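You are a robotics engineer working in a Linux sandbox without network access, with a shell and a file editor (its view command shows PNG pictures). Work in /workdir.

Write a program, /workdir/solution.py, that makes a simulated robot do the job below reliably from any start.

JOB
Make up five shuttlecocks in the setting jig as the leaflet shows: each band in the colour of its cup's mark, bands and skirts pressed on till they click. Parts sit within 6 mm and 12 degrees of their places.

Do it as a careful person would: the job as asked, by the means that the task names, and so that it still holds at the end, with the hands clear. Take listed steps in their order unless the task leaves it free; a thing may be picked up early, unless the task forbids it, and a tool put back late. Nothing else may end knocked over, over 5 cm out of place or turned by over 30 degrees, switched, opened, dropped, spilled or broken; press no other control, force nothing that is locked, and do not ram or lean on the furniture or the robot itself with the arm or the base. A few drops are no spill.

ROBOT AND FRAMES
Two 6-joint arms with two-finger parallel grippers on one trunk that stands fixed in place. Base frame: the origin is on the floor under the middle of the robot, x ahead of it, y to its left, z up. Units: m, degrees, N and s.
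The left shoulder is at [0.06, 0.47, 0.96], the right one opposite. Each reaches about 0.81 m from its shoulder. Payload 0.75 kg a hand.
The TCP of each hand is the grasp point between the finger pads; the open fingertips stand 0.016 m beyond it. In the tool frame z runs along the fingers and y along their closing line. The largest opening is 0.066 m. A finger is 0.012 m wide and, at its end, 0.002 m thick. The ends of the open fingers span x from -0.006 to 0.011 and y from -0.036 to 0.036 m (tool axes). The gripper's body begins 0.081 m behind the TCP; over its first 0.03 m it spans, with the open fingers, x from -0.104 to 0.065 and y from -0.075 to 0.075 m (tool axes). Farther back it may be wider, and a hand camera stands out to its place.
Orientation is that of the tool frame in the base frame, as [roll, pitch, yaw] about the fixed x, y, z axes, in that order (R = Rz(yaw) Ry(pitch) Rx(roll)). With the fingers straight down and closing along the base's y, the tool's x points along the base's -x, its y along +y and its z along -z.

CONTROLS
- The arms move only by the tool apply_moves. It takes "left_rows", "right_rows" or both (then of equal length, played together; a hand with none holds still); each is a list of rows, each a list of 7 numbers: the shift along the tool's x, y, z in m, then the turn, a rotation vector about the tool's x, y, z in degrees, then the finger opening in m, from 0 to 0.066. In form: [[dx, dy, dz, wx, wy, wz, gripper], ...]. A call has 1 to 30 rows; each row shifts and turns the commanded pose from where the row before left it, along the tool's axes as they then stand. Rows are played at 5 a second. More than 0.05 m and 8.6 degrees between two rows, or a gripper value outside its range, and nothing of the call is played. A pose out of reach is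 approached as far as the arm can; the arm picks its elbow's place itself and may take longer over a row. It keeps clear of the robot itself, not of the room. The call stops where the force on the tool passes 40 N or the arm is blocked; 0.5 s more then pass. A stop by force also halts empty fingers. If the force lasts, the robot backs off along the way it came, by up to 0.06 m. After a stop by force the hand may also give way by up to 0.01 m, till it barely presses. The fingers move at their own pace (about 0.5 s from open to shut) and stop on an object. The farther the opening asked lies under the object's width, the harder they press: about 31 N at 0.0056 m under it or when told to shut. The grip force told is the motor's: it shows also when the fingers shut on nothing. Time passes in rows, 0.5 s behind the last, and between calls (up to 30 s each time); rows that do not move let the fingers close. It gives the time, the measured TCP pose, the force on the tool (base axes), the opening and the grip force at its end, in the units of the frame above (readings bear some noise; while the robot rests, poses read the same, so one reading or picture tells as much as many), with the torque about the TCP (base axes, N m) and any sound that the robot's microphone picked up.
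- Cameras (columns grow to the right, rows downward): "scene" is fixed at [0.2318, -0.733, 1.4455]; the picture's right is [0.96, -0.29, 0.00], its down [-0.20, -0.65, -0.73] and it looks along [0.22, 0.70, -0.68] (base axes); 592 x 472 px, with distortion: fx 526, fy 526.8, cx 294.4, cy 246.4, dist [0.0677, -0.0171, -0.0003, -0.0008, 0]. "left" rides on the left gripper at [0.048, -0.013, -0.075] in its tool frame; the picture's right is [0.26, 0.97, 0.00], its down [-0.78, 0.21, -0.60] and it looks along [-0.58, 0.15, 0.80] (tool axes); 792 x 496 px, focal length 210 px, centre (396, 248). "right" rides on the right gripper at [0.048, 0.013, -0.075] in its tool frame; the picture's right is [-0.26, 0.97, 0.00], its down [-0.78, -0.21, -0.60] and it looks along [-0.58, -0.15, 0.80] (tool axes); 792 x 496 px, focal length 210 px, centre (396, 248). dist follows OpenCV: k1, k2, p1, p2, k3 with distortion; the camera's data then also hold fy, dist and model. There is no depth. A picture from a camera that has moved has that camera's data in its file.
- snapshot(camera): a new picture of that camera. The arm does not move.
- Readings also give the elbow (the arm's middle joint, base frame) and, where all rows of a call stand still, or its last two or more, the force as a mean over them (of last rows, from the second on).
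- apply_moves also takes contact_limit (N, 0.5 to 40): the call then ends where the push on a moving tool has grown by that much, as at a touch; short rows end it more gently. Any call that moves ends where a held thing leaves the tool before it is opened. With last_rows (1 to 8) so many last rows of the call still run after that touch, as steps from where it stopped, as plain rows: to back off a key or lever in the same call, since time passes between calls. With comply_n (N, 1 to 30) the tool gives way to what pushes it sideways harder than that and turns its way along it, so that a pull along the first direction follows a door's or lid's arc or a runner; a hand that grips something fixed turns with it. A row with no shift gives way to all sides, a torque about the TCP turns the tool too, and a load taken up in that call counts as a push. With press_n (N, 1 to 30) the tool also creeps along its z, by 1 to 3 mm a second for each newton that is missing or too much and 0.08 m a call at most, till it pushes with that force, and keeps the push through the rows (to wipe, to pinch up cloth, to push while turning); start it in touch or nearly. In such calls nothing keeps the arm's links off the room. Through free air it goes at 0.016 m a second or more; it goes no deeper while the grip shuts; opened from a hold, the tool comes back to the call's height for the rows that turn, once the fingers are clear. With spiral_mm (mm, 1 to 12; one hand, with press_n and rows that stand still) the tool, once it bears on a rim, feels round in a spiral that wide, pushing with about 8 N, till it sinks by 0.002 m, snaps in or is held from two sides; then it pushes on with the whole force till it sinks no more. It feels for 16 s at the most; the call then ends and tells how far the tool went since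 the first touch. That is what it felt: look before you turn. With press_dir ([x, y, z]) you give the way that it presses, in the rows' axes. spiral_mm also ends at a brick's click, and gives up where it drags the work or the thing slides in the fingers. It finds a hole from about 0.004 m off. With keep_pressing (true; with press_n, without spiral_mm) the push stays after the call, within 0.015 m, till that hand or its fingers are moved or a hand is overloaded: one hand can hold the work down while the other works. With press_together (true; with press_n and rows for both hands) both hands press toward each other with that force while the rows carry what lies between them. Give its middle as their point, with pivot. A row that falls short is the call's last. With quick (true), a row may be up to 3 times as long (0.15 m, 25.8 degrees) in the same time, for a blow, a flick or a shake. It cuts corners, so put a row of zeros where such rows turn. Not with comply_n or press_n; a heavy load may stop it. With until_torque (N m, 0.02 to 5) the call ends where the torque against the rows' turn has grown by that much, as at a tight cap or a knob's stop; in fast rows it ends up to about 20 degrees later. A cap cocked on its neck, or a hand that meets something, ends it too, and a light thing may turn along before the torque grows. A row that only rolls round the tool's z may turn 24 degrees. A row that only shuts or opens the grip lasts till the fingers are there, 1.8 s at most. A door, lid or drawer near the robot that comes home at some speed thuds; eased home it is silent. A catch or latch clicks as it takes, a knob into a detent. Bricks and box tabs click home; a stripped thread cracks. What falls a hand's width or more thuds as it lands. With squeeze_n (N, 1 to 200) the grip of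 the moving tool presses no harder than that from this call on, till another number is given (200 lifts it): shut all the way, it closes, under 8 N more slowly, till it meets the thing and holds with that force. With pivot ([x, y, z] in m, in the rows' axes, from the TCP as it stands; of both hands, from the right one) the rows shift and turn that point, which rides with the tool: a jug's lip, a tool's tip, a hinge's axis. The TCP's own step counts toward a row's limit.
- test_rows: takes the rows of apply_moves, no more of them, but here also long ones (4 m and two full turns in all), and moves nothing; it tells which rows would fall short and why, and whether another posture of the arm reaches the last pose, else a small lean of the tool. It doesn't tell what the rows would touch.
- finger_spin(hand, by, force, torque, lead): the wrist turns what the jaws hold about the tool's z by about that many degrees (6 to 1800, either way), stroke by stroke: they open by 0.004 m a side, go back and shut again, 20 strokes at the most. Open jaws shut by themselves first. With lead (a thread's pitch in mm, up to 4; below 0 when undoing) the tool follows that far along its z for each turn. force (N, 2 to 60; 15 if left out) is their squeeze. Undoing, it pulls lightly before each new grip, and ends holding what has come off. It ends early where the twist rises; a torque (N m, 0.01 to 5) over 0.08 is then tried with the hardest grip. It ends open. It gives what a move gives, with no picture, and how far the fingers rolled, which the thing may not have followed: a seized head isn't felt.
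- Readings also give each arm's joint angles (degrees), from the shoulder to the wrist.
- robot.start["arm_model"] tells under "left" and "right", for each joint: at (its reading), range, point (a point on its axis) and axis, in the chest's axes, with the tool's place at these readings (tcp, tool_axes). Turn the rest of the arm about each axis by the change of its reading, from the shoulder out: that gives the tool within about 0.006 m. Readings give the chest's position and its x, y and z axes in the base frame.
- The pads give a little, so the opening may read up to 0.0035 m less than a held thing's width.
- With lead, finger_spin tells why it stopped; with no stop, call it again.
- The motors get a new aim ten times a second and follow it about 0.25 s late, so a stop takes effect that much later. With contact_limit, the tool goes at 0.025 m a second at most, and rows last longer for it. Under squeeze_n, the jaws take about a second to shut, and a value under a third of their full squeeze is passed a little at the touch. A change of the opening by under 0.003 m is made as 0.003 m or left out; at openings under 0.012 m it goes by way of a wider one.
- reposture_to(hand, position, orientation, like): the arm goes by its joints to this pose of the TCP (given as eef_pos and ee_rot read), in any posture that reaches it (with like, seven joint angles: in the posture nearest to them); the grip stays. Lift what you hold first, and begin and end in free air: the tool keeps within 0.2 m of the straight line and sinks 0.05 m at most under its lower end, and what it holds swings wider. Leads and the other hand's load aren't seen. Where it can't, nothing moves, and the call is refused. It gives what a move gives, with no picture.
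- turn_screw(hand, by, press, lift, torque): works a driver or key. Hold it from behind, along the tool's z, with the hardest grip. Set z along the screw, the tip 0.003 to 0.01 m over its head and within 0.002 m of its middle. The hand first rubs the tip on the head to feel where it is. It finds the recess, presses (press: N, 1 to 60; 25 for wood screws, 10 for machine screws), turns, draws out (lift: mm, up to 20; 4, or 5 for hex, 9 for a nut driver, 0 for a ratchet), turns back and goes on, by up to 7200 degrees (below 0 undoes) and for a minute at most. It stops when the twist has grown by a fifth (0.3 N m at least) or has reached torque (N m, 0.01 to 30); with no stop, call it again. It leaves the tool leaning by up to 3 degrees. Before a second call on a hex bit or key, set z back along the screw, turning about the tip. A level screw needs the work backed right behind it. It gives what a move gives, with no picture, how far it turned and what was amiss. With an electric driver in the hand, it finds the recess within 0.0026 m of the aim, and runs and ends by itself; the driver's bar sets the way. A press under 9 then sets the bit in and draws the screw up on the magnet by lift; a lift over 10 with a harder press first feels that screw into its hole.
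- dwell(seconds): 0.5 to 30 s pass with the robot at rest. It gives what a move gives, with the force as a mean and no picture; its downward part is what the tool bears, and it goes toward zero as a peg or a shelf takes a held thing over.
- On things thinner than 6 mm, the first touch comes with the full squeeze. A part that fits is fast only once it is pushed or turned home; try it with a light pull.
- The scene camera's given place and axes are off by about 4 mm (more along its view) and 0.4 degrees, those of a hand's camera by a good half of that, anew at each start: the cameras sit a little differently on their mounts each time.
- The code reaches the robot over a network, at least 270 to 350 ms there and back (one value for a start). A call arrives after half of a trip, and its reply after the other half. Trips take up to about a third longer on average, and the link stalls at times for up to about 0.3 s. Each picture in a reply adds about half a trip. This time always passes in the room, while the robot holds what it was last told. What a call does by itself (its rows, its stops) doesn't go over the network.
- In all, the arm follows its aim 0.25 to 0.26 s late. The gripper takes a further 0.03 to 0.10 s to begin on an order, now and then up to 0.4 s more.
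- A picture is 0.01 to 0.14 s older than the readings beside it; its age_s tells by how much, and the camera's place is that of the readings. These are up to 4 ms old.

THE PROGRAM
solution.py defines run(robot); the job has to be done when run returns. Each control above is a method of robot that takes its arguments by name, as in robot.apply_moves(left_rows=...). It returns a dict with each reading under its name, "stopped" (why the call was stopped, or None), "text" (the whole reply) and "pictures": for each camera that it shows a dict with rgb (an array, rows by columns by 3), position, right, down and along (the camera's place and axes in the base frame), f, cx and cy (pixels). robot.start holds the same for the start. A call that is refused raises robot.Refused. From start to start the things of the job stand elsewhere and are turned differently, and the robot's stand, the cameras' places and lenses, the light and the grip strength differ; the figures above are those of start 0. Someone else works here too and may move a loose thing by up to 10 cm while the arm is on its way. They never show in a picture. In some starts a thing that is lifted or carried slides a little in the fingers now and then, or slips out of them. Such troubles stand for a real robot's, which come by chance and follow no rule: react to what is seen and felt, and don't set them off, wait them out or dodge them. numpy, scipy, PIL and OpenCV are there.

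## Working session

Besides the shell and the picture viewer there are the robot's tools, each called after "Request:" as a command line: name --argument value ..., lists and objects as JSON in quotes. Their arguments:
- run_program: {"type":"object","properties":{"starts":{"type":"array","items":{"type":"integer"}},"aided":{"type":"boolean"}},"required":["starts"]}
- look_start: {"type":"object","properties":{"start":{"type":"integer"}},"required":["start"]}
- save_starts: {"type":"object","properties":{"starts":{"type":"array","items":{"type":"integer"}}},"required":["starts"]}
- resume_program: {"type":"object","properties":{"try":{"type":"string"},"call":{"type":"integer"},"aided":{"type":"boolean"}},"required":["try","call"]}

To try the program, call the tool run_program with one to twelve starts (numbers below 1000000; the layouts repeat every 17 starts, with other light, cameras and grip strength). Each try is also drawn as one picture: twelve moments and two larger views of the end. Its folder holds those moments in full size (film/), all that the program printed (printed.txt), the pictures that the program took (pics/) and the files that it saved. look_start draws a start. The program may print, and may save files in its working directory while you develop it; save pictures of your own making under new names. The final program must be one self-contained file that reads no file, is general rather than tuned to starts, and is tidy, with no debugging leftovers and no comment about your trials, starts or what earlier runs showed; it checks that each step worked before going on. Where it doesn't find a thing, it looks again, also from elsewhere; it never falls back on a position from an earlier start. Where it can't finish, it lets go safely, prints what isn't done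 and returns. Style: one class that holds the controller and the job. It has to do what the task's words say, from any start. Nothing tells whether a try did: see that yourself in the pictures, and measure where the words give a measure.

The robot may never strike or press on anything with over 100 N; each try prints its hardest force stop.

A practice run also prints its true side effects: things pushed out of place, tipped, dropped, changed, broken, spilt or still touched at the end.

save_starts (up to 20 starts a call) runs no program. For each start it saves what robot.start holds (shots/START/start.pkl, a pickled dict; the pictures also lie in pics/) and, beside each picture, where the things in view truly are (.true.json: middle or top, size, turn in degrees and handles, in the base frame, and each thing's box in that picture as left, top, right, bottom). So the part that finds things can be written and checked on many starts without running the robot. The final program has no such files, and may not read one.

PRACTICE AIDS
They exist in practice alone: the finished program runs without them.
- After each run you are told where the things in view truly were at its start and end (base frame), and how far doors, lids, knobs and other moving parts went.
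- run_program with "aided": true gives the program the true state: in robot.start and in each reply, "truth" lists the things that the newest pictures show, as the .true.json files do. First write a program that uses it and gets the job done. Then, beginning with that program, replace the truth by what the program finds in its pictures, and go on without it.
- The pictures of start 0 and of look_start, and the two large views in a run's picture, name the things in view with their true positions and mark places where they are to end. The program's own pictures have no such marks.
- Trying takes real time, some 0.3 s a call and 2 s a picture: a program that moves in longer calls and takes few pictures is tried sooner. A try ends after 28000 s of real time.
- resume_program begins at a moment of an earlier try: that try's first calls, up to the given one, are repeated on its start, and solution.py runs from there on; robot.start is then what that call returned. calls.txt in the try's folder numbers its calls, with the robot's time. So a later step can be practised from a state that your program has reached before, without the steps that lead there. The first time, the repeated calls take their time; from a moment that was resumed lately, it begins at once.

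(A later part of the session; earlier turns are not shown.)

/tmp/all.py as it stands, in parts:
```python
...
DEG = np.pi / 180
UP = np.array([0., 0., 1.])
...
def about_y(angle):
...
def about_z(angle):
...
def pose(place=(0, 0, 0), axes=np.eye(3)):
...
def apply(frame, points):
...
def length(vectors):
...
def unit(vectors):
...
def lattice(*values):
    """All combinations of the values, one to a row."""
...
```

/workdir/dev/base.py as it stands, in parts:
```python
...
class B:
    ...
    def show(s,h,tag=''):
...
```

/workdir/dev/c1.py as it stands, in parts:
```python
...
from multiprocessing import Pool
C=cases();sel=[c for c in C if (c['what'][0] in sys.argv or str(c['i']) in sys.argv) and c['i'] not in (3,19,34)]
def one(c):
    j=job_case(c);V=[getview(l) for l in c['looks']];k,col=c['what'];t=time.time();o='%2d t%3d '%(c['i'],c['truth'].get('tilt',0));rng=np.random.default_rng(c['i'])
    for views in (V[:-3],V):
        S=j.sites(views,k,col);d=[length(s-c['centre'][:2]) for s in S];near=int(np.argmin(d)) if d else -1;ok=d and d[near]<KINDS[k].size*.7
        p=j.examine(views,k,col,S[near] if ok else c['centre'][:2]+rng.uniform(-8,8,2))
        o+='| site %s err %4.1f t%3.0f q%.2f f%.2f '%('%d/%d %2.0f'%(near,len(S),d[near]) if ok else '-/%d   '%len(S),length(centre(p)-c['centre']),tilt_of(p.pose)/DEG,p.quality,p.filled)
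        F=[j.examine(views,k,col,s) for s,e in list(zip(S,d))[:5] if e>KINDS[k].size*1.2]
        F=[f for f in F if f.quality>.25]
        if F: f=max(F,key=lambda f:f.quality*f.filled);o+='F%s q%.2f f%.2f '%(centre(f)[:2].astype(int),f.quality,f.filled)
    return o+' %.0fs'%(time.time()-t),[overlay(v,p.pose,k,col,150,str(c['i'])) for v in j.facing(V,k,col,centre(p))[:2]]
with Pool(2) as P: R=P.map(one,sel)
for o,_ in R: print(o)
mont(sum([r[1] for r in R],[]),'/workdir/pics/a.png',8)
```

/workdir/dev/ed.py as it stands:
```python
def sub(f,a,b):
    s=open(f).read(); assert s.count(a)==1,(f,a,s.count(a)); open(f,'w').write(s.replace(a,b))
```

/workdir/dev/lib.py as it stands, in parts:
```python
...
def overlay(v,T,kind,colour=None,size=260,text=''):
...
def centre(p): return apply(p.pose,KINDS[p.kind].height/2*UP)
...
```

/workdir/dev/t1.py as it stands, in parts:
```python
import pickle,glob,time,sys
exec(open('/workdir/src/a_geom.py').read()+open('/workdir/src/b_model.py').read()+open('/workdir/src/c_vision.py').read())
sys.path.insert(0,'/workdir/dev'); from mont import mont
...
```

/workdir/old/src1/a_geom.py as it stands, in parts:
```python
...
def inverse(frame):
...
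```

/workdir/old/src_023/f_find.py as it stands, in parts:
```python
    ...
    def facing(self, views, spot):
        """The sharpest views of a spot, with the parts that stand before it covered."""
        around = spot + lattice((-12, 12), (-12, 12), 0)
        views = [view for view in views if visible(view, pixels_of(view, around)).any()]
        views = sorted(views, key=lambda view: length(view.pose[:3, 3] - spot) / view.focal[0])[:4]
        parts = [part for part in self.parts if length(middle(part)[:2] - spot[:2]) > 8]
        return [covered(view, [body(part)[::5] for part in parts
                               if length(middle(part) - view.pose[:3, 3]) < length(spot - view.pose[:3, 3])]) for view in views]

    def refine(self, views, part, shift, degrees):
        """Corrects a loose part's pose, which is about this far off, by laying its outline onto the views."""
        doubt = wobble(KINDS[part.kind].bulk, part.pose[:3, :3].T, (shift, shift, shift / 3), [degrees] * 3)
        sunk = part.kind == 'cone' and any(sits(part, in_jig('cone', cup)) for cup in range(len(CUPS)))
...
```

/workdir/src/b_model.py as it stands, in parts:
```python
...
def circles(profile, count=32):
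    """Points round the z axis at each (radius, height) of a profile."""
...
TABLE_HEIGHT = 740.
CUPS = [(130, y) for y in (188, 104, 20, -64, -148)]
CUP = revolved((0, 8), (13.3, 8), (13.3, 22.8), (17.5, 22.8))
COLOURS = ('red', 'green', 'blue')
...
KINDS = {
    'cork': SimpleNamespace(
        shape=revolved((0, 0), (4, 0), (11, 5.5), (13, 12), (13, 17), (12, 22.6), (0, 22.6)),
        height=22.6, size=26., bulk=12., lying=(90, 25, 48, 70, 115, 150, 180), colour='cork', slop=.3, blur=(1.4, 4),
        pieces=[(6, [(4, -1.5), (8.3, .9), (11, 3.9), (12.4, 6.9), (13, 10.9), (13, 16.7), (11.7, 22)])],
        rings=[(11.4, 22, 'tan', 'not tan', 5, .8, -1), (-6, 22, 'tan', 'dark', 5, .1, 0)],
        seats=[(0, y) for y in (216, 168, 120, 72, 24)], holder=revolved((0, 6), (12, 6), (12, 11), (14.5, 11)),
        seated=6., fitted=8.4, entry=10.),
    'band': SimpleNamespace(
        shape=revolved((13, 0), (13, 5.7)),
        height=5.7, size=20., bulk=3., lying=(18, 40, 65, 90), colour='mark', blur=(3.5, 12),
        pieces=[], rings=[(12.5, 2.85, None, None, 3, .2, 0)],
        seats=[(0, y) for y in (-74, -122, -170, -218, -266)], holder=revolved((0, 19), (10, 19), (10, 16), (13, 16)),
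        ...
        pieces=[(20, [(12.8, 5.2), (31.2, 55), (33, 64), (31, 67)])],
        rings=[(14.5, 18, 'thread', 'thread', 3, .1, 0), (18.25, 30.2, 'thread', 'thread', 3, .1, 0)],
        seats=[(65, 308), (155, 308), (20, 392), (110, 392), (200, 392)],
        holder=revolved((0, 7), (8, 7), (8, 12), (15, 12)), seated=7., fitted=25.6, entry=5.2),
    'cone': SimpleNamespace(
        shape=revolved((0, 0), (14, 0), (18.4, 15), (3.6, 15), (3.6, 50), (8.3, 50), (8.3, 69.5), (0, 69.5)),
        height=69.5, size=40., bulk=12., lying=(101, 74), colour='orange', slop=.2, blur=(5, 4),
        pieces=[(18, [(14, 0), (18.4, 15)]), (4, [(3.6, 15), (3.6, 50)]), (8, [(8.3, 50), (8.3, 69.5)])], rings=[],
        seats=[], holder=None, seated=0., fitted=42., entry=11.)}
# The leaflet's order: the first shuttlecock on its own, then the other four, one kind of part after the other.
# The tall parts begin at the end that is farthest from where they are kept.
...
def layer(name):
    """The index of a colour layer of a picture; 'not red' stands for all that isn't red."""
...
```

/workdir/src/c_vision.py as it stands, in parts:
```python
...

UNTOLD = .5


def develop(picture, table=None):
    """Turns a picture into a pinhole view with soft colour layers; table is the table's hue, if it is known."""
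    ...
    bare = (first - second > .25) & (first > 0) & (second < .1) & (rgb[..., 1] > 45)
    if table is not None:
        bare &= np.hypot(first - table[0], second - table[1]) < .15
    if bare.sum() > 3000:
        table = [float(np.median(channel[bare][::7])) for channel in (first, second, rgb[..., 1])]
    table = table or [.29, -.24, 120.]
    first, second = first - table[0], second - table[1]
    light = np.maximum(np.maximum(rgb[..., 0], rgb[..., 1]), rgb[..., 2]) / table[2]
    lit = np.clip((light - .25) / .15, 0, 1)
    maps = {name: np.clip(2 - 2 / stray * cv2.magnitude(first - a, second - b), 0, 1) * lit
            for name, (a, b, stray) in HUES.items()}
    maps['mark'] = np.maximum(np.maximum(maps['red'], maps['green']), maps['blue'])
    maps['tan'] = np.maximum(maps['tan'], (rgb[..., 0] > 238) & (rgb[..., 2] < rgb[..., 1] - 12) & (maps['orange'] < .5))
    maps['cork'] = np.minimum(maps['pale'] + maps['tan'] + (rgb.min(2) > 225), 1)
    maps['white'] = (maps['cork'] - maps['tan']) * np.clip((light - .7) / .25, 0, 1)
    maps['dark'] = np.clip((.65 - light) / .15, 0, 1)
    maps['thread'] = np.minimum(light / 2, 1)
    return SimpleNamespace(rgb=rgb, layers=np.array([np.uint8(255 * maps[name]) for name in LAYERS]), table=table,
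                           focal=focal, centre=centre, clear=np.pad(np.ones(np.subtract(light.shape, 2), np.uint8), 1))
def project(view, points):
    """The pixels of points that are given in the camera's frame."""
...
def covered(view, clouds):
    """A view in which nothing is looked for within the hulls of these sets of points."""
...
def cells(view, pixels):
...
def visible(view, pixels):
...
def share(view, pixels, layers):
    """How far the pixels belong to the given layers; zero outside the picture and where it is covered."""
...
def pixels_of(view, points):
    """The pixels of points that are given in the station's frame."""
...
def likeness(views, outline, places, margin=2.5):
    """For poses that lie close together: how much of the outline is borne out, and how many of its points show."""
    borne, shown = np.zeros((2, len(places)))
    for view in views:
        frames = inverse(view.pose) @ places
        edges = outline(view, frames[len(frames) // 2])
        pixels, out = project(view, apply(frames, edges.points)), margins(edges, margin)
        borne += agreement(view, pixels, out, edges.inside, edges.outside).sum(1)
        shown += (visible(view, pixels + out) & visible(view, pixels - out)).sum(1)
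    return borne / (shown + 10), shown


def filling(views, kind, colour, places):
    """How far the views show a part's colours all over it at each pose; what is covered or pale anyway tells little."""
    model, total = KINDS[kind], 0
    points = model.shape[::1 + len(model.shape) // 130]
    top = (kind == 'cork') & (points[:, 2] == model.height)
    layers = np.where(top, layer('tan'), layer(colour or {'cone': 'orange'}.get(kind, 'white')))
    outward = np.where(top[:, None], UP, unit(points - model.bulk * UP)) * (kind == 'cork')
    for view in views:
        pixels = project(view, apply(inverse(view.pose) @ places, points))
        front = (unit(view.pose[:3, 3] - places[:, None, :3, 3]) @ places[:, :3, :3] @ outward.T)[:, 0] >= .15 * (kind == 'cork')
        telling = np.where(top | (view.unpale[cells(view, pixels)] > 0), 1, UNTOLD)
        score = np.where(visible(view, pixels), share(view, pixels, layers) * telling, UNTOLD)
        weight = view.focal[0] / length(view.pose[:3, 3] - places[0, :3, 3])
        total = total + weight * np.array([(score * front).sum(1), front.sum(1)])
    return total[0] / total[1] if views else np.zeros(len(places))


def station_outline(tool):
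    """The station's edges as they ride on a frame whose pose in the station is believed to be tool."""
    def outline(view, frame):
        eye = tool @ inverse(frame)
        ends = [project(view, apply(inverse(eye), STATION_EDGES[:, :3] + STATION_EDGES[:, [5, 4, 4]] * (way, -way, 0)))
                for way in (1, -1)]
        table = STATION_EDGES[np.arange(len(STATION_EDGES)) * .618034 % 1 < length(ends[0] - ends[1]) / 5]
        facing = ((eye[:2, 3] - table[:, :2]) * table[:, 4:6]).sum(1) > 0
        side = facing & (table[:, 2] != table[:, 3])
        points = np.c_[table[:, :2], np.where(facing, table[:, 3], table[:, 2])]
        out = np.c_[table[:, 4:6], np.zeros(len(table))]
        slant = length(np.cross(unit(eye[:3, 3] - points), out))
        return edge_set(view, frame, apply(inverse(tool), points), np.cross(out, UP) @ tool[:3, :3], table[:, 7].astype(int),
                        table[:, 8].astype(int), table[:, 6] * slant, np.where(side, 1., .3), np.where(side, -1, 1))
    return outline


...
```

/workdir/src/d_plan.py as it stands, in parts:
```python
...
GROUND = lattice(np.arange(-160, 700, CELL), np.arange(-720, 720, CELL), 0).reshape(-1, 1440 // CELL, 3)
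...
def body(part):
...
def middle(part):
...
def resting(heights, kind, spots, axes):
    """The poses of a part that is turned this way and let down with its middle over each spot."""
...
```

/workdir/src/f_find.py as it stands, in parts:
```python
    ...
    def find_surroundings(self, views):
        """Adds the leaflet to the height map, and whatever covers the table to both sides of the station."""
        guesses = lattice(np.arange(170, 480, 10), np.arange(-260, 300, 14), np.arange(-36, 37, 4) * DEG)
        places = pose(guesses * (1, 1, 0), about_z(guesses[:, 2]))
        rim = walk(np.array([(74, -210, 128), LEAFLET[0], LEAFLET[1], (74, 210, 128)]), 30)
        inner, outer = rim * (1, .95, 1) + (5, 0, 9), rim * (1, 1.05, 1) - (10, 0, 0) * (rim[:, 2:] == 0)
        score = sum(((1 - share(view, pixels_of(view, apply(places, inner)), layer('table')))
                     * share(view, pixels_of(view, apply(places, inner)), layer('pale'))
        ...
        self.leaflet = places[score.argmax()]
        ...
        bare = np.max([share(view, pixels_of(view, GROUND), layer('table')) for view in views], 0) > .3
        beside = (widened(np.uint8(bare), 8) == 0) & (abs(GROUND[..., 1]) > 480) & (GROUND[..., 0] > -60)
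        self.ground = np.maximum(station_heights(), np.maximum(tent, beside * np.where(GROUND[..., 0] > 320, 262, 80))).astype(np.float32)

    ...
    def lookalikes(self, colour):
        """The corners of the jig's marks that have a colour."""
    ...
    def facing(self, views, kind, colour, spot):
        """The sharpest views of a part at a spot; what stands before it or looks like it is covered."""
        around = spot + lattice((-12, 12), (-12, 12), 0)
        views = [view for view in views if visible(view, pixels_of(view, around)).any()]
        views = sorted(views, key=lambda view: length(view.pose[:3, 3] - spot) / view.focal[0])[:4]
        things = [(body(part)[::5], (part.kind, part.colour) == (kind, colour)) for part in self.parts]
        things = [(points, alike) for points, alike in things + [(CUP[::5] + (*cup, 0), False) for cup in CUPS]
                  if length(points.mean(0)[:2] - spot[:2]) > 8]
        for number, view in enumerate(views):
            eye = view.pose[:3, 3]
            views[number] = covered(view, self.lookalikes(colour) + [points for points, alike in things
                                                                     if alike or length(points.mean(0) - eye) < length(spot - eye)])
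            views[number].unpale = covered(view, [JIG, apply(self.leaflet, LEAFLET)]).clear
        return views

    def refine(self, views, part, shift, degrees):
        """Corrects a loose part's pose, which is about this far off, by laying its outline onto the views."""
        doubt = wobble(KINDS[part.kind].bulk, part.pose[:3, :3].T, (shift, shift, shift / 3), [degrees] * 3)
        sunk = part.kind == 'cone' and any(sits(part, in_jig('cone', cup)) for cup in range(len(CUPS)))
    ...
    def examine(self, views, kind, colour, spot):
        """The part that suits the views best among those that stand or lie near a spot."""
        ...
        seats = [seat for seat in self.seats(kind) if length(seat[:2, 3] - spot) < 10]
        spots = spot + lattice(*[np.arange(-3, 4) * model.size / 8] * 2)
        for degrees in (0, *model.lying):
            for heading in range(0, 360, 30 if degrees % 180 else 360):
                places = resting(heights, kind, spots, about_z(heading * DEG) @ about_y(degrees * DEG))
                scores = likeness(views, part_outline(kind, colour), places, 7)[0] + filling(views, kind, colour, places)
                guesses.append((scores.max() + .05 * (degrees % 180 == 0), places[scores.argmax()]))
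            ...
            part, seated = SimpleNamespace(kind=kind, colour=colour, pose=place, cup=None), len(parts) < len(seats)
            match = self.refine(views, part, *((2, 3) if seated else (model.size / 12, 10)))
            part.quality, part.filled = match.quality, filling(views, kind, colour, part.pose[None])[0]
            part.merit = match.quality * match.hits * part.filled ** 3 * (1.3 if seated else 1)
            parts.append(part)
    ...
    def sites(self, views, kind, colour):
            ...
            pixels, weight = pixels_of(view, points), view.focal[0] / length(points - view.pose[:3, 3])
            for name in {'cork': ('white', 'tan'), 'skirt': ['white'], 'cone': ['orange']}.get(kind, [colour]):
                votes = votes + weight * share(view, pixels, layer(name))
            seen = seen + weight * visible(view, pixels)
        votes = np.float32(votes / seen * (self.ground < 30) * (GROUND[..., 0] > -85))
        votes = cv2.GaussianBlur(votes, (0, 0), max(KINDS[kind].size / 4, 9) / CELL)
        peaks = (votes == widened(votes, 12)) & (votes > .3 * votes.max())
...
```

View /workdir/pics/a.png

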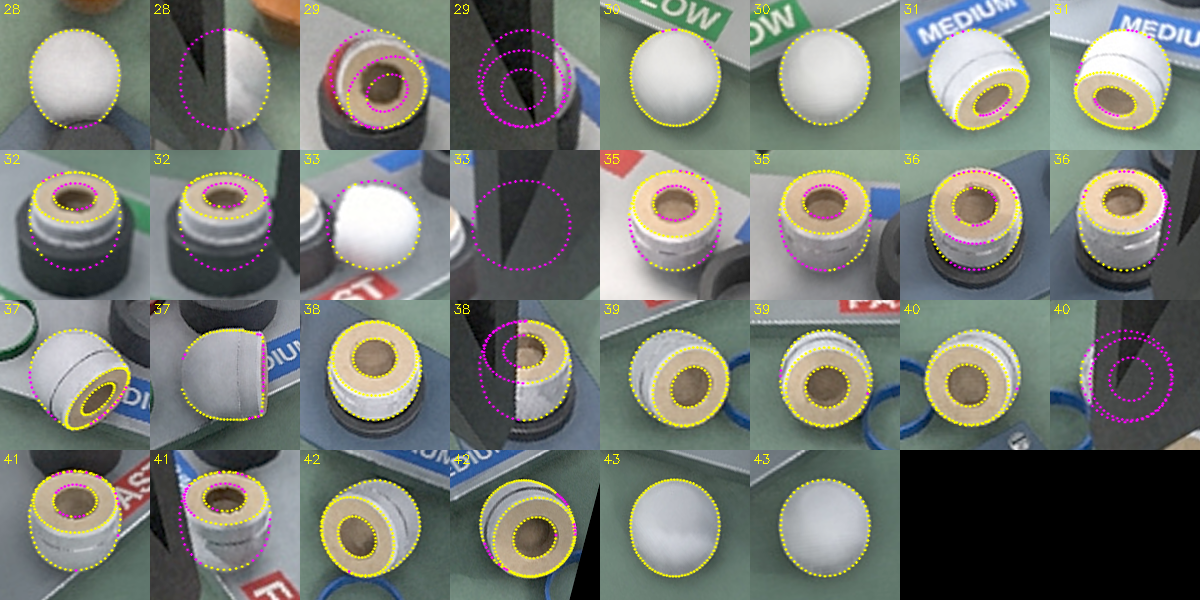

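```bash
cd /workdir/dev && export OMP_NUM_THREADS=1 && cat > e1.py <<'E'
from ed import sub
S='/workdir/src/'
sub(S+'b_model.py',"""(-6, 22, 'tan', 'dark', 5, .1, 0)],
""","""(-6, 22, 'tan', 'dark', 5, .1, 0)],
        fills={'white': [(4, 1), (8, 3.5), (10.5, 8), (11.5, 13), (11.5, 17)], 'tan': [(3, 22), (7.5, 22), (9.5, 22)]},
""")
sub(S+'b_model.py',"rings=[(12.5, 2.85, None, None, 3, .2, 0)],","rings=[(12.5, 2.85, None, None, 3, .2, 0)], fills={None: [(12.5, 2), (12.5, 3.7)]},")
sub(S+'b_model.py',"""(18.25, 30.2, 'thread', 'thread', 3, .1, 0)],
""","""(18.25, 30.2, 'thread', 'thread', 3, .1, 0)],
        fills={'pale': [(8, 7), (21, 42), (24, 49), (27, 56), (28, 62)]},
""")
sub(S+'b_model.py',"""(8.3, 69.5)])], rings=[],
""","""(8.3, 69.5)])], rings=[],
        fills={'orange': [(10, 3), (15, 12), (7, 14), (1, 25), (1, 42), (6, 54), (6, 66)]},
""")
a=open(S+'c_vision.py').read()
i,k=a.index('def filling('),a.index('def station_outline(')
a=a[:i]+'''def filling(views, kind, colour, places):
    """By how much the views speak for a part's colours being all over it at each pose, from -1 to 1.

    Pale pixels speak for nothing where the station is pale anyway. A cork shows its colours only on their own sides.
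    """
    votes, count = np.zeros(len(places)), 1e-6
    for name, profile in KINDS[kind].fills.items():
        points = circles(profile, 32 if kind == 'band' else 14)
        outward = unit(points * UP if name == 'tan' else (points - KINDS[kind].bulk * UP) * (1, 1, .7))
        for view in views:
            pixels, sight = project(view, apply(inverse(view.pose) @ places, points)), view.pose[:3, 3] - places[0, :3, 3]
            weight = view.focal[0] / length(sight) * ((outward @ (unit(sight) @ places[0, :3, :3]) > .15) | (kind != 'cork'))
            vote = 2 * share(view, pixels, layer(name or colour)) - visible(view, pixels)
            if name in ('white', 'pale'):
                vote = np.minimum(vote, view.plain[cells(view, pixels)])
            votes, count = votes + vote @ weight, count + weight.sum()
    return votes / count


'''+a[k:]
a=a.replace("UNTOLD = .5\n\n\n","")
open(S+'c_vision.py','w').write(a)
F=S+'f_find.py'
sub(F,"unpale","plain")
sub(F,"""        around = spot + lattice((-12, 12), (-12, 12), 0)
        views = [view for view in views if visible(view, pixels_of(view, around)).any()]
        views = sorted(views, key=lambda view: length(view.pose[:3, 3] - spot) / view.focal[0])[:4]
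""","""        around = spot + lattice((-12, 0, 12), (-12, 0, 12), 0)
        worth = [visible(view, pixels_of(view, around)).sum() * view.focal[0] / length(view.pose[:3, 3] - spot) for view in views]
        views = [views[number] for number in np.argsort(worth)[::-1][:5] if worth[number]]
""")
sub(F,"[0] + filling(views, kind, colour, places)","[0] + .7 * filling(views, kind, colour, places)")
sub(F,"part.filled ** 3 *","(1 + part.filled) ** 3 *")
sub(F,"""{'cork': ('white', 'tan'), 'skirt': ['white'], 'cone': ['orange']}.get(kind, [colour]):
                votes = votes + weight * share(view, pixels, layer(name))""","""KINDS[kind].fills:
                votes = votes + weight * share(view, pixels, layer(name or colour))""")
sub(F,"""        votes = np.float32(votes / seen * (self.ground < 30) * (GROUND[..., 0] > -85))
""","""        within = (self.ground < 30) & (GROUND[..., 0] > -85) & ((abs(GROUND[..., 1]) < HALF_WIDTH) | (kind == 'cone'))
        votes = np.float32(votes / seen * within)
""")
sub(F,"(abs(GROUND[..., 1]) > 480)","(abs(GROUND[..., 1]) > HALF_WIDTH)")
sub(S+'b_model.py',"CUPS = [","# What lies farther to the side than this doesn't belong to the job.\nHALF_WIDTH = 480\nCUPS = [")
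E
python e1.py; python c1.py cork band cone skirt | cut -c1-150
```

```text
 0 t  1 | site 0/1 10 err  3.4 t 14 q0.68 f-0.64 | site 0/1  8 err  1.8 t  0 q0.49 f-0.60  1s
 1 t180 | site 0/2  5 err  0.7 t  0 q0.90 f0.03 F[130 188] q0.61 f-0.21 | site 0/2  6 err  0.6 t  0 q0.83 f0.18 F[130 188] q0.61 f-0.21  2s
 2 t143 | site -/1    err  2.5 t 33 q0.83 f-0.03 | site -/1    err  1.2 t 32 q0.71 f0.19  2s
 4 t  0 | site 0/2  6 err  0.1 t  0 q0.86 f0.02 F[130 188] q0.79 f-0.43 | site 0/2  9 err  0.1 t  0 q0.92 f0.29 F[130 188] q0.79 f-0.44  2s
 5 t180 | site 0/2  7 err  0.2 t  0 q0.90 f-0.43 F[117 147] q0.89 f-0.43 | site 0/2  7 err  0.7 t  0 q0.77 f-0.22 F[117 146] q0.89 f-0.21  2s
 6 t  0 | site 0/1 10 err  0.4 t  0 q0.84 f-0.77 | site 0/1  9 err  0.3 t  0 q0.70 f-0.41  1s
 7 t180 | site 0/1  9 err  0.2 t  0 q0.90 f-0.09 | site 0/1  7 err  0.1 t  0 q0.86 f0.31  2s
 8 t 19 | site 0/2  6 err  1.3 t 21 q0.64 f-0.25 | site 0/2  4 err  0.9 t 19 q0.75 f-0.07  2s
 9 t 42 | site 0/1  3 err  0.8 t 37 q0.81 f0.27 | site 0/1  3 err  1.1 t 38 q0.88 f0.58  2s
10 t160 | site 0/1  3 err  0.6 t 19 q0.82 f0.46 | site 0/1  5 err  0.5 t 19 q0.84 f0.70  1s
11 t  0 | site 0/1  8 err  0.5 t  0 q0.92 f-0.48 | site 0/1  7 err  0.5 t  0 q0.82 f0.07  1s
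12 t 46 | site 0/1 10 err 17.7 t 93 q0.42 f-0.69 | site 0/1 10 err 18.6 t 90 q0.18 f-0.47  2s
13 t  0 | site -/1    err  1.0 t  0 q0.84 f-0.57 F[ 66 130] q0.96 f0.41 | site -/1    err  0.7 t  0 q0.76 f-0.22 F[ 67 130] q0.93 f0.38  2s
14 t180 | site 0/1  3 err  1.7 t  0 q0.84 f-0.17 | site 0/2  3 err  0.9 t  0 q0.81 f0.18 F[110  12] q0.26 f-0.39  2s
15 t  0 | site 0/1 10 err  0.5 t  0 q0.88 f-0.30 | site 0/1 10 err  9.0 t 40 q0.28 f-0.45  1s
16 t  0 | site 0/1  8 err  0.4 t  0 q0.94 f-0.07 | site 0/1  6 err  0.3 t  0 q0.83 f0.27  1s
17 t180 | site 1/2  8 err  0.7 t  0 q0.86 f0.36 F[125 165] q0.79 f0.00 | site 1/2  6 err  0.8 t  0 q0.90 f0.59 F[125 165] q0.81 f0.08  2s
18 t  0 | site 0/1  5 err  0.6 t  0 q0.82 f-0.02 | site 0/1  4 err  0.4 t  0 q0.89 f0.47  1s
20 t180 | site 0/2  4 err  0.3 t  0 q0.80 f0.13 F[128 142] q0.91 f-0.14 | site 0/2  4 err  0.3 t  0 q0.91 f0.52 F[129 142] q0.85 f-0.19  2s
21 t149 | site 0/1  7 err  1.7 t 32 q0.84 f0.38 | site 0/1  6 err  1.3 t 29 q0.93 f0.66  2s
22 t180 | site 0/1  9 err 20.4 t 55 q0.60 f-0.46 | site 0/1  6 err  0.9 t  0 q0.69 f-0.09  2s
23 t  5 | site -/7    err  1.0 t  5 q0.77 f0.61 F[137 589] q0.32 f0.36 | site 4/9 21 err  0.9 t  6 q0.82 f0.92 F[137 589] q0.32 f0.36  4s
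24 t  0 | site 0/3  1 err  0.9 t  0 q0.82 f0.75 | site 0/3  1 err  1.5 t  0 q0.85 f0.91  2s
25 t  0 | site 0/5  1 err  0.9 t  0 q0.70 f0.68 F[235 620] q0.28 f-0.03 | site 0/5  3 err  0.7 t  0 q0.78 f0.78 F[235 620] q0.28 f-0.03  3s
26 t101 | site 3/4 22 err  1.2 t101 q0.23 f0.15 F[139 591] q0.29 f0.46 | site 3/5 22 err  9.6 t 74 q0.32 f0.15 F[257 617] q0.27 f0.49  3s
27 t101 | site 0/4 18 err  2.1 t102 q0.93 f0.84 F[155 580] q0.27 f0.40 | site 0/4 18 err  1.9 t102 q0.89 f0.84 F[155 580] q0.27 f0.40  3s
28 t180 | site 2/12  2 err  0.7 t180 q0.72 f0.58 | site 0/12  2 err  1.0 t177 q0.86 f0.84  6s
29 t 50 | site -/12    err  0.8 t 53 q0.78 f0.16 | site -/12    err  1.1 t 52 q0.79 f0.07  7s
30 t180 | site 6/12  3 err  1.0 t178 q0.86 f0.48 | site 6/12  3 err  1.1 t177 q0.91 f0.60  7s
31 t 78 | site -/12    err  0.8 t 80 q0.87 f0.23 | site -/12    err  1.2 t 80 q0.88 f0.34  8s
32 t  0 | site -/12    err  0.3 t  0 q0.65 f0.14 | site -/12    err  0.3 t  0 q0.76 f0.31  7s
33 t 87 | site -/12    err  3.7 t103 q0.56 f-0.04 | site -/12    err  5.7 t114 q0.62 f-0.03  7s
35 t  0 | site -/12    err  1.8 t 10 q0.56 f0.14 | site -/12    err  0.8 t  0 q0.74 f0.28  8s
36 t  0 | site 2/12  1 err  1.6 t  0 q0.96 f0.64 | site 3/12  1 err  1.6 t  0 q0.95 f0.44  7s
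37 t 81 | site -/12    err  1.4 t 83 q0.74 f0.14 | site -/12    err  1.3 t 82 q0.82 f0.24  8s
38 t  0 | site 6/12  0 err  0.7 t  0 q0.93 f0.50 | site 2/12  0 err  0.7 t  0 q0.98 f0.64  8s
39 t 56 | site 0/12  1 err  0.4 t 58 q0.82 f0.50 F[583  22] q0.29 f-0.07 | site 0/12  1 err  0.3 t 57 q0.92 f0.67  7s
40 t 51 | site 0/12  1 err  1.1 t 52 q0.92 f0.47 F[568  37] q0.35 f-0.11 | site 0/12  1 err  0.7 t 51 q0.92 f0.34  7s
41 t  0 | site -/12    err  0.9 t  0 q0.68 f0.21 F[ 621 -439] q0.28 f0.03 | site -/12    err  0.8 t  0 q0.82 f0.44  8s
42 t 51 | site 2/12  0 err  0.7 t 53 q0.87 f0.41 | site 0/12  0 err  1.0 t 52 q0.92 f0.65  7s
43 t180 | site 0/12  1 err  0.9 t179 q0.85 f0.66 F[ 618 -439] q0.32 f0.03 | site 0/12  1 err  1.0 t177 q0.98 f0.99  7s
44 t  0 | site -/12    err  1.0 t  0 q0.48 f0.16 | site -/12    err  1.4 t  0 q0.45 f0.16  5s
45 t  1 | site -/12    err 43.7 t180 q0.26 f0.01 | site -/12    err 25.6 t  0 q0.15 f-0.18  6s
46 t 72 | site 1/12 19 err  1.5 t 71 q0.66 f0.21 F[187  17] q0.66 f0.28 | site 0/12 21 err  1.0 t 71 q0.54 f0.37 F[186  17] q0.64 f0.22  5s
47 t 66 | site 0/12 20 err 15.8 t 50 q0.18 f0.00 | site 0/12 20 err 22.6 t 95 q0.20 f0.04  5s
48 t 79 | site 0/12 30 err 28.7 t 72 q0.38 f0.21 F[243 159] q0.54 f0.26 | site 0/12 23 err 20.8 t 72 q0.25 f0.38 F[243 158] q0.62 f0.27  5s
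49 t  0 | site -/12    err  1.0 t  0 q0.62 f0.44 | site -/12    err  6.1 t  0 q0.39 f0.17  6s
50 t  0 | site -/12    err  4.9 t  0 q0.35 f0.11 | site -/12    err 12.3 t 20 q0.16 f-0.13  6s
```

View /workdir/pics/a.png

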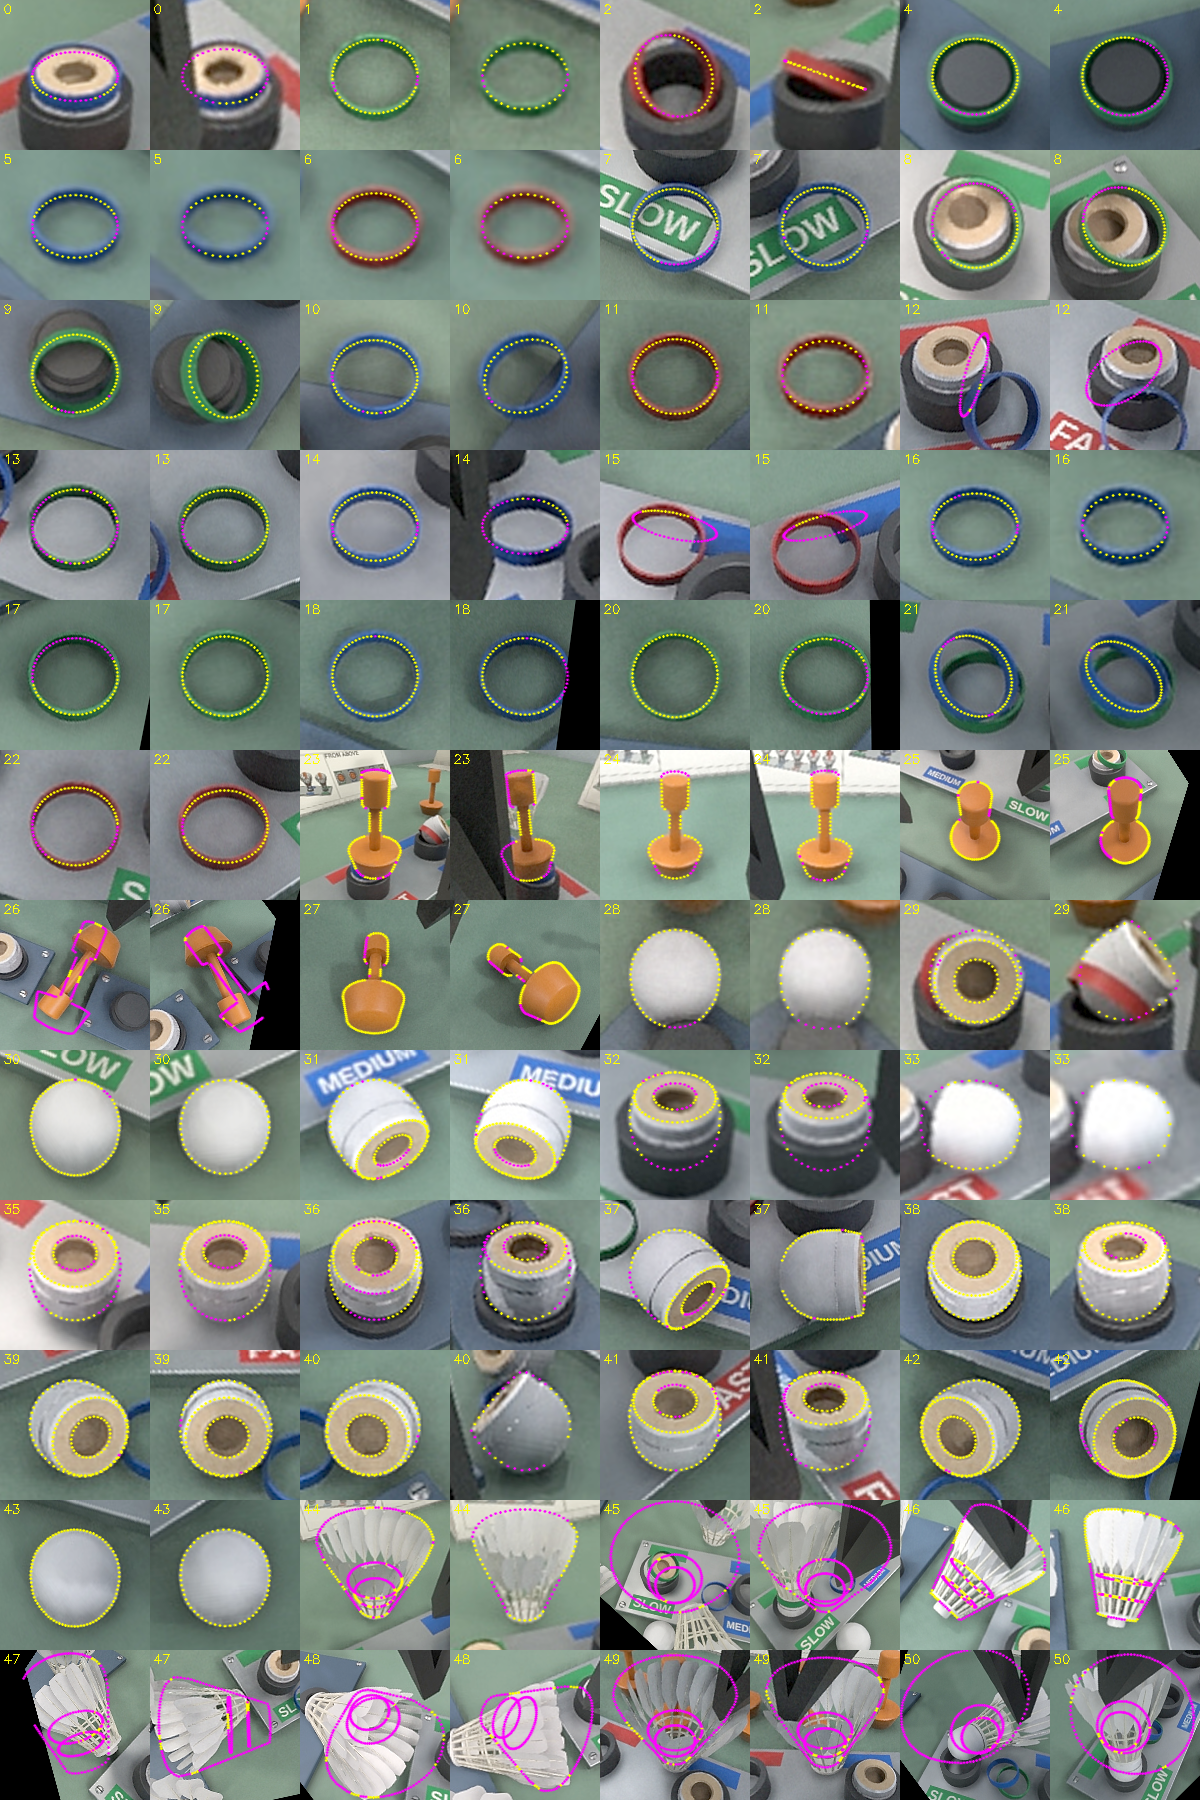

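```bash
cd /workdir/dev && export OMP_NUM_THREADS=1 && cat > e1.py <<'E'
from ed import sub
S='/workdir/src/';F=S+'f_find.py'
sub(F,"np.arange(-3, 4) * model.size / 8","np.arange(-4, 5) * model.size / 8")
sub(F,"(model.size / 12, 10)","(model.size / 8, 13)")
sub(F,"(shift, shift, shift / 3)","(shift, shift, shift / 2)")
sub(S+'b_model.py',"height=5.7, size=20.","height=5.7, size=24.")
sub(S+'b_model.py',"height=69.5, size=40.","height=69.5, size=48.")
sub('c1.py',"return o+' %.0fs'%(time.time()-t),[overlay(v,p.pose,k,col,150,str(c['i'])) for v in j.facing(V,k,col,centre(p))[:2]]","return o+' %.0fs'%(time.time()-t),ims")
sub('c1.py',"rng=np.random.default_rng(c['i'])","rng=np.random.default_rng(c['i']);ims=[]")
sub('c1.py',"    for views in (V[:-3],V):\n","    for views in (V[:-3],V)[:1 if c['i'] in (45,49,50) else 2]:\n")
sub('c1.py',"        F=[j.examine(","        if length(centre(p)-c['centre'])>3 or p.quality<.45: ims+=[overlay(v,p.pose,k,col,200,str(c['i'])) for v in j.facing(views,k,col,centre(p))]\n        F=[j.examine(")
sub('c1.py',"for o,_ in R: print(o)","for o,i in R:\n    if i or os.environ.get('V'): print(o)")
sub('c1.py',"'/workdir/pics/a.png',8)","'/workdir/pics/a.png',5)")
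sub('c1.py',"if e>KINDS[k].size*1.2]","if e>KINDS[k].size*1.2 and os.environ.get('F')]")
E
python e1.py; python c1.py cork band cone skirt | cut -c1-150
```

```text
12 t 46 | site 0/1 10 err  2.0 t 47 q0.78 f-0.61 | site 0/1 10 err  1.7 t 48 q0.43 f-0.44  2s
13 t  0 | site -/1    err 21.0 t 51 q0.65 f-0.26 | site -/1    err  0.8 t  0 q0.75 f-0.20  2s
22 t180 | site 0/1  9 err 22.0 t 54 q0.71 f-0.45 | site 0/1  6 err  0.6 t  0 q0.70 f-0.12  2s
26 t101 | site 3/4 20 err  3.1 t101 q0.29 f0.13 | site 3/5 20 err  8.2 t 74 q0.31 f0.17  2s
33 t 87 | site -/12    err  3.2 t102 q0.62 f0.00 | site -/12    err  3.8 t106 q0.64 f-0.03  3s
44 t  0 | site -/12    err  1.5 t  0 q0.49 f0.15 | site -/12    err  1.5 t  0 q0.45 f0.16  2s
45 t  1 | site -/12    err 43.7 t180 q0.25 f0.01  1s
47 t 66 | site 0/12 20 err 15.8 t 50 q0.29 f0.00 | site 0/12 20 err 22.9 t180 q0.14 f-0.01  3s
48 t 79 | site 0/12 30 err 28.7 t 72 q0.38 f0.21 | site 0/12 23 err 30.9 t 72 q0.21 f0.38  2s
50 t  0 | site -/12    err  7.9 t 20 q0.36 f0.06  1s
```

View /workdir/pics/a.png

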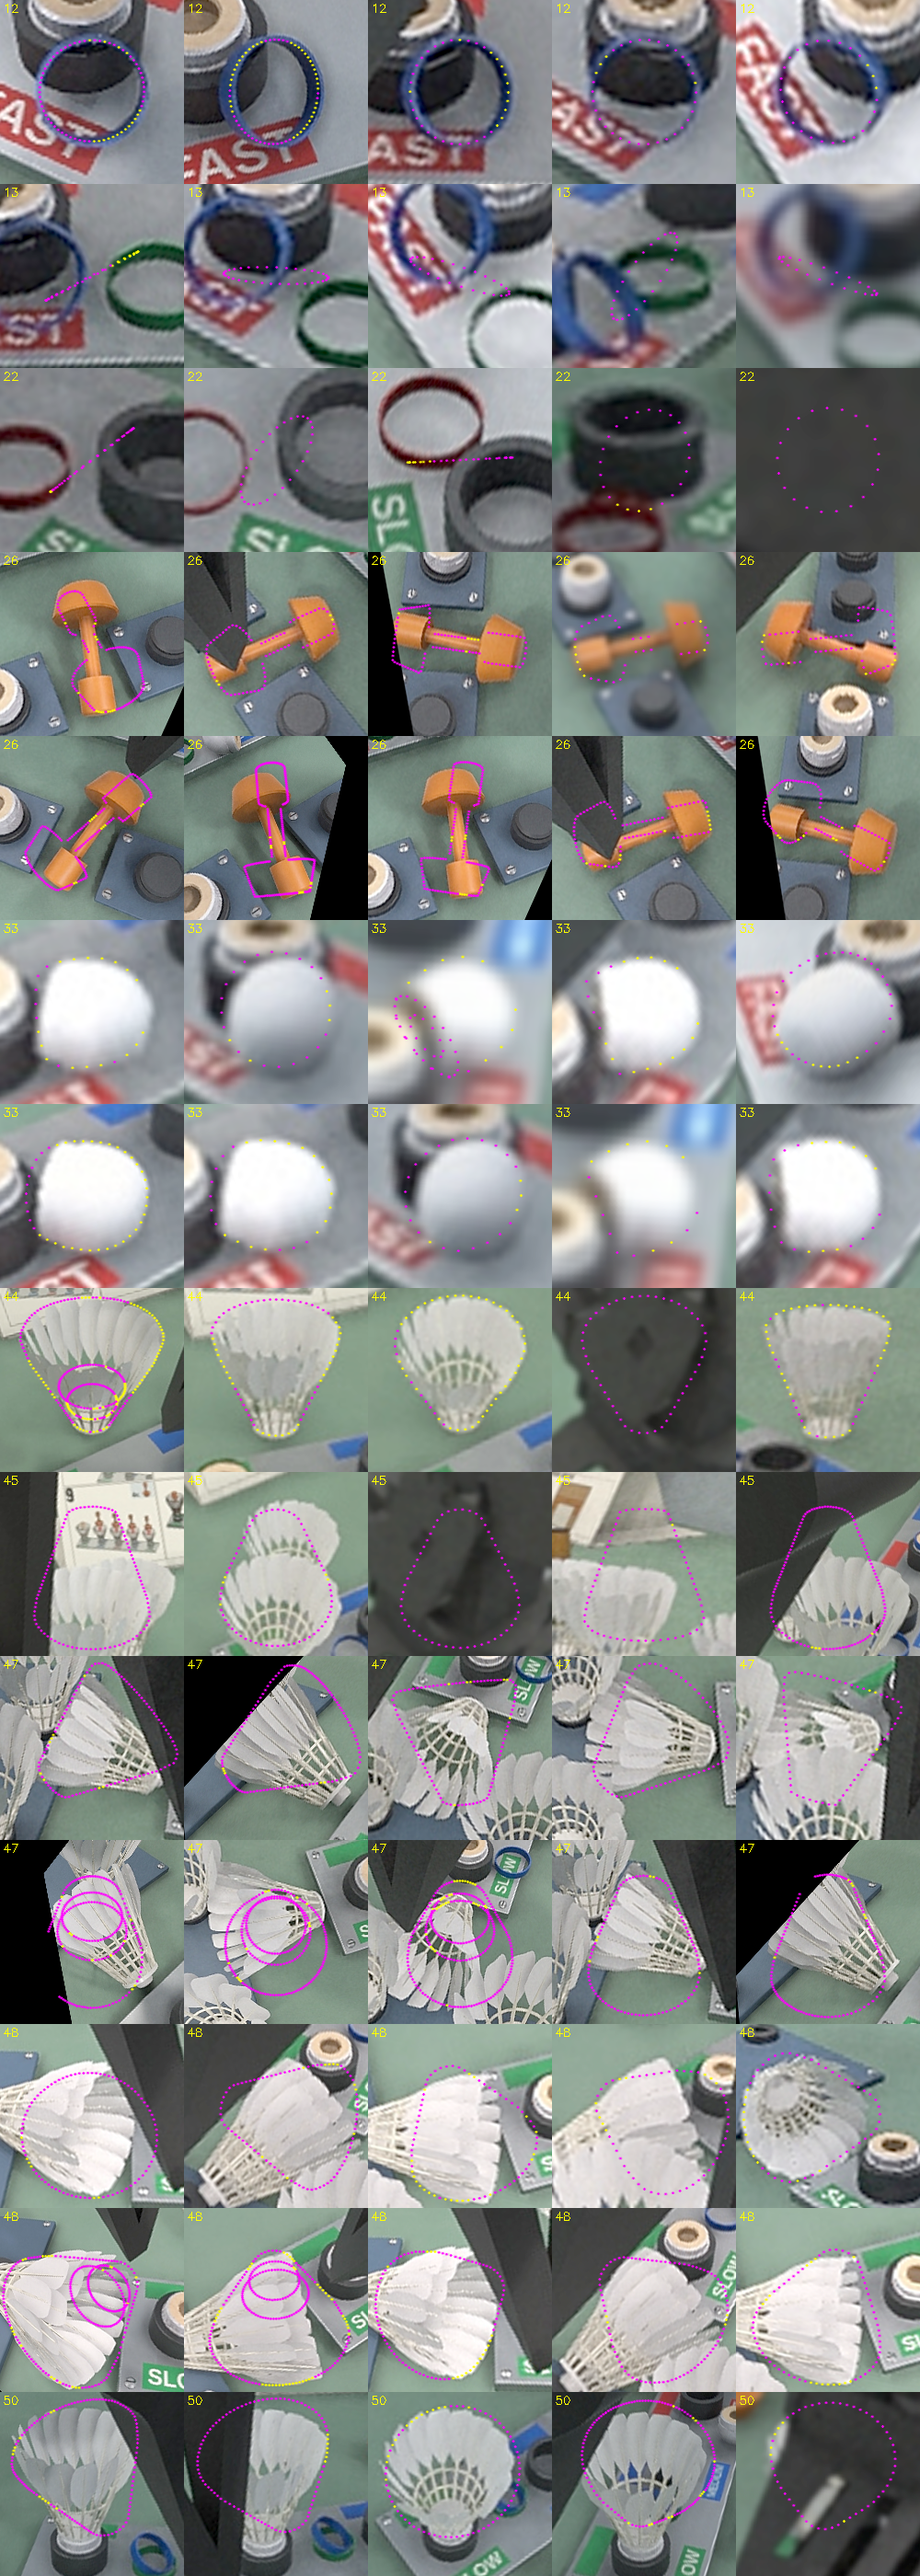

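```bash
cd /workdir/dev && export OMP_NUM_THREADS=1 && cat > e1.py <<'E'
from ed import sub
S='/workdir/src/';F=S+'f_find.py'
sub(F,"""        things = [(body(part)[::5], (part.kind, part.colour) == (kind, colour)) for part in self.parts]
        things = [(points, alike) for points, alike in things + [(CUP[::5] + (*cup, 0), False) for cup in CUPS]
                  if length(points.mean(0)[:2] - spot[:2]) > 8]
        for number, view in enumerate(views):
            eye = view.pose[:3, 3]
            views[number] = covered(view, self.lookalikes(colour) + [points for points, alike in things
                                                                     if alike or length(points.mean(0) - eye) < length(spot - eye)])
""","""        parts = [part for part in self.parts if length(middle(part)[:2] - spot[:2]) > 8]
        for number, view in enumerate(views):
            eye = view.pose[:3, 3]
            hiding = [body(part)[::5] for part in parts
                      if (part.kind, part.colour) == (kind, colour) or length(middle(part) - eye) < length(spot - eye) - 12]
            views[number] = covered(view, hiding + self.lookalikes(colour))
""")
sub(F,"""                places = resting(heights, kind, spots, about_z(heading * DEG) @ about_y(degrees * DEG))
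""","""                axes = about_z(heading * DEG) @ about_y(degrees * DEG)
                low, high = (resting(below, kind, spots, axes) for below in (self.ground, heights))
                places = np.r_[low, high[high[:, 2, 3] > low[:, 2, 3] + 1]]
""")
sub(S+'c_vision.py',"""    lit = np.clip((light - .25) / .15, 0, 1)
    maps = {name: np.clip(2 - 2 / stray * cv2.magnitude(first - a, second - b), 0, 1) * lit
""","""    lit, dim = (np.clip((light - least) / .15, 0, 1) for least in (.25, .1))
    maps = {name: np.clip(2 - 2 / stray * cv2.magnitude(first - a, second - b), 0, 1) * (dim if name in COLOURS else lit)
""")
sub(S+'c_vision.py',"""    \"\"\"For poses that lie close together: how much of the outline is borne out, and how many of its points show.\"\"\"""","""    \"\"\"For poses that lie close together: how much of the outline is borne out.\"\"\"""")
sub(S+'c_vision.py',"    return borne / (shown + 10), shown\n","    return borne / (.6 * shown + .4 * shown.max() + 10)\n")
sub(F,"places, 7)[0] +","places, 7) +")
sub('c1.py',"        p=j.examine(views,k,col,S[near] if ok else c['centre'][:2]+rng.uniform(-8,8,2))","        p=max([j.examine(views,k,col,s) for s in [s for s,e in zip(S,d) if e<KINDS[k].size*.7] or [c['centre'][:2]+rng.uniform(-8,8,2)]],key=lambda p:p.merit)")
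sub('c1.py',"(3,19,34)]","(3,19,34,45,50)]")
E
python e1.py; V=1 python c1.py band 26 skirt 33 | cut -c1-150
```

```text
 0 t  1 | site 0/1 10 err 13.4 t 34 q0.65 f-0.75 | site 0/1  8 err 10.7 t 37 q0.55 f-0.42  2s
 1 t180 | site 0/2  5 err  0.5 t  0 q0.93 f0.03 | site 0/2  5 err  0.4 t  0 q0.89 f0.22  2s
 2 t143 | site -/1    err  2.8 t 31 q0.85 f-0.01 | site -/1    err  1.5 t 31 q0.59 f0.18  2s
 4 t  0 | site 0/2  7 err  0.1 t  0 q0.82 f0.04 | site 0/1  9 err  0.1 t  0 q0.91 f0.41  2s
 5 t180 | site 0/2  7 err  0.6 t  0 q0.92 f-0.46 | site 0/2  7 err  0.4 t  0 q0.82 f-0.30  1s
 6 t  0 | site 0/1 10 err  0.6 t  0 q0.84 f-0.77 | site 0/1  9 err  0.3 t  0 q0.69 f-0.40  2s
 7 t180 | site 0/1  9 err  0.2 t  0 q0.89 f-0.10 | site 0/1  9 err  0.1 t  0 q0.86 f0.31  2s
 8 t 19 | site 0/2  6 err  3.5 t 24 q0.54 f-0.23 | site 0/2  4 err  1.5 t 18 q0.75 f-0.07  2s
 9 t 42 | site 0/1  1 err  0.6 t 41 q0.77 f0.38 | site 0/1  1 err  0.7 t 41 q0.83 f0.62  2s
10 t160 | site 0/1  3 err  0.7 t 19 q0.82 f0.46 | site 0/1  5 err  0.5 t 19 q0.84 f0.71  2s
11 t  0 | site 0/1  8 err  0.6 t  0 q0.91 f-0.45 | site 0/1  7 err  0.2 t  0 q0.82 f0.01  2s
12 t 46 | site 0/1 10 err  2.1 t 46 q0.79 f-0.60 | site 0/1 10 err  2.4 t 48 q0.51 f-0.33  2s
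13 t  0 | site 1/2  6 err  1.0 t  0 q0.87 f-0.37 | site 1/2  7 err  0.7 t  0 q0.85 f0.12  2s
14 t180 | site 0/1  3 err  0.7 t  0 q0.94 f-0.30 | site 0/2  3 err  0.4 t  0 q0.85 f0.06  2s
15 t  0 | site 0/1 10 err  0.5 t  0 q0.90 f-0.55 | site 0/1 10 err  0.4 t  0 q0.81 f-0.00  2s
16 t  0 | site 0/1  8 err  0.5 t  0 q0.94 f-0.10 | site 0/1  6 err  0.6 t  0 q0.88 f0.15  2s
17 t180 | site 1/2  8 err  0.7 t  0 q0.89 f0.40 | site 1/2  4 err  0.6 t  0 q0.94 f0.76  2s
18 t  0 | site 0/1  5 err  0.5 t  0 q0.86 f-0.07 | site 0/1  4 err  0.6 t  0 q0.89 f0.45  2s
20 t180 | site 0/2  6 err  0.5 t  0 q0.84 f0.21 | site 0/2  4 err  0.4 t  0 q0.90 f0.56  2s
21 t149 | site 0/1  7 err  1.0 t 32 q0.82 f0.40 | site 0/1  6 err  0.9 t 30 q0.93 f0.67  2s
22 t180 | site 0/1  7 err  0.5 t  0 q0.89 f-0.59 | site 0/1  6 err  0.4 t  0 q0.73 f-0.12  2s
26 t101 | site 3/4 20 err  1.0 t 98 q0.77 f0.63 | site 3/5 20 err  1.3 t 98 q0.68 f0.78  3s
33 t 87 | site -/12    err  4.7 t129 q0.64 f-0.15 | site -/12    err  3.4 t172 q0.50 f-0.03  3s
44 t  0 | site -/12    err  1.4 t  0 q0.49 f0.15 | site -/12    err  1.5 t  0 q0.45 f0.16  2s
46 t 72 | site 1/12 19 err  1.2 t 71 q0.66 f0.21 | site 0/12 21 err  1.0 t 71 q0.55 f0.37  2s
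47 t 66 | site 0/12 20 err  1.8 t 67 q0.51 f0.44 | site 0/12 20 err  1.2 t 65 q0.45 f0.49  3s
48 t 79 | site 0/12 30 err 12.1 t 61 q0.41 f0.28 | site 0/12 23 err  8.6 t 72 q0.29 f0.39  3s
49 t  0 | site -/12    err  1.0 t  0 q0.62 f0.42  1s
```

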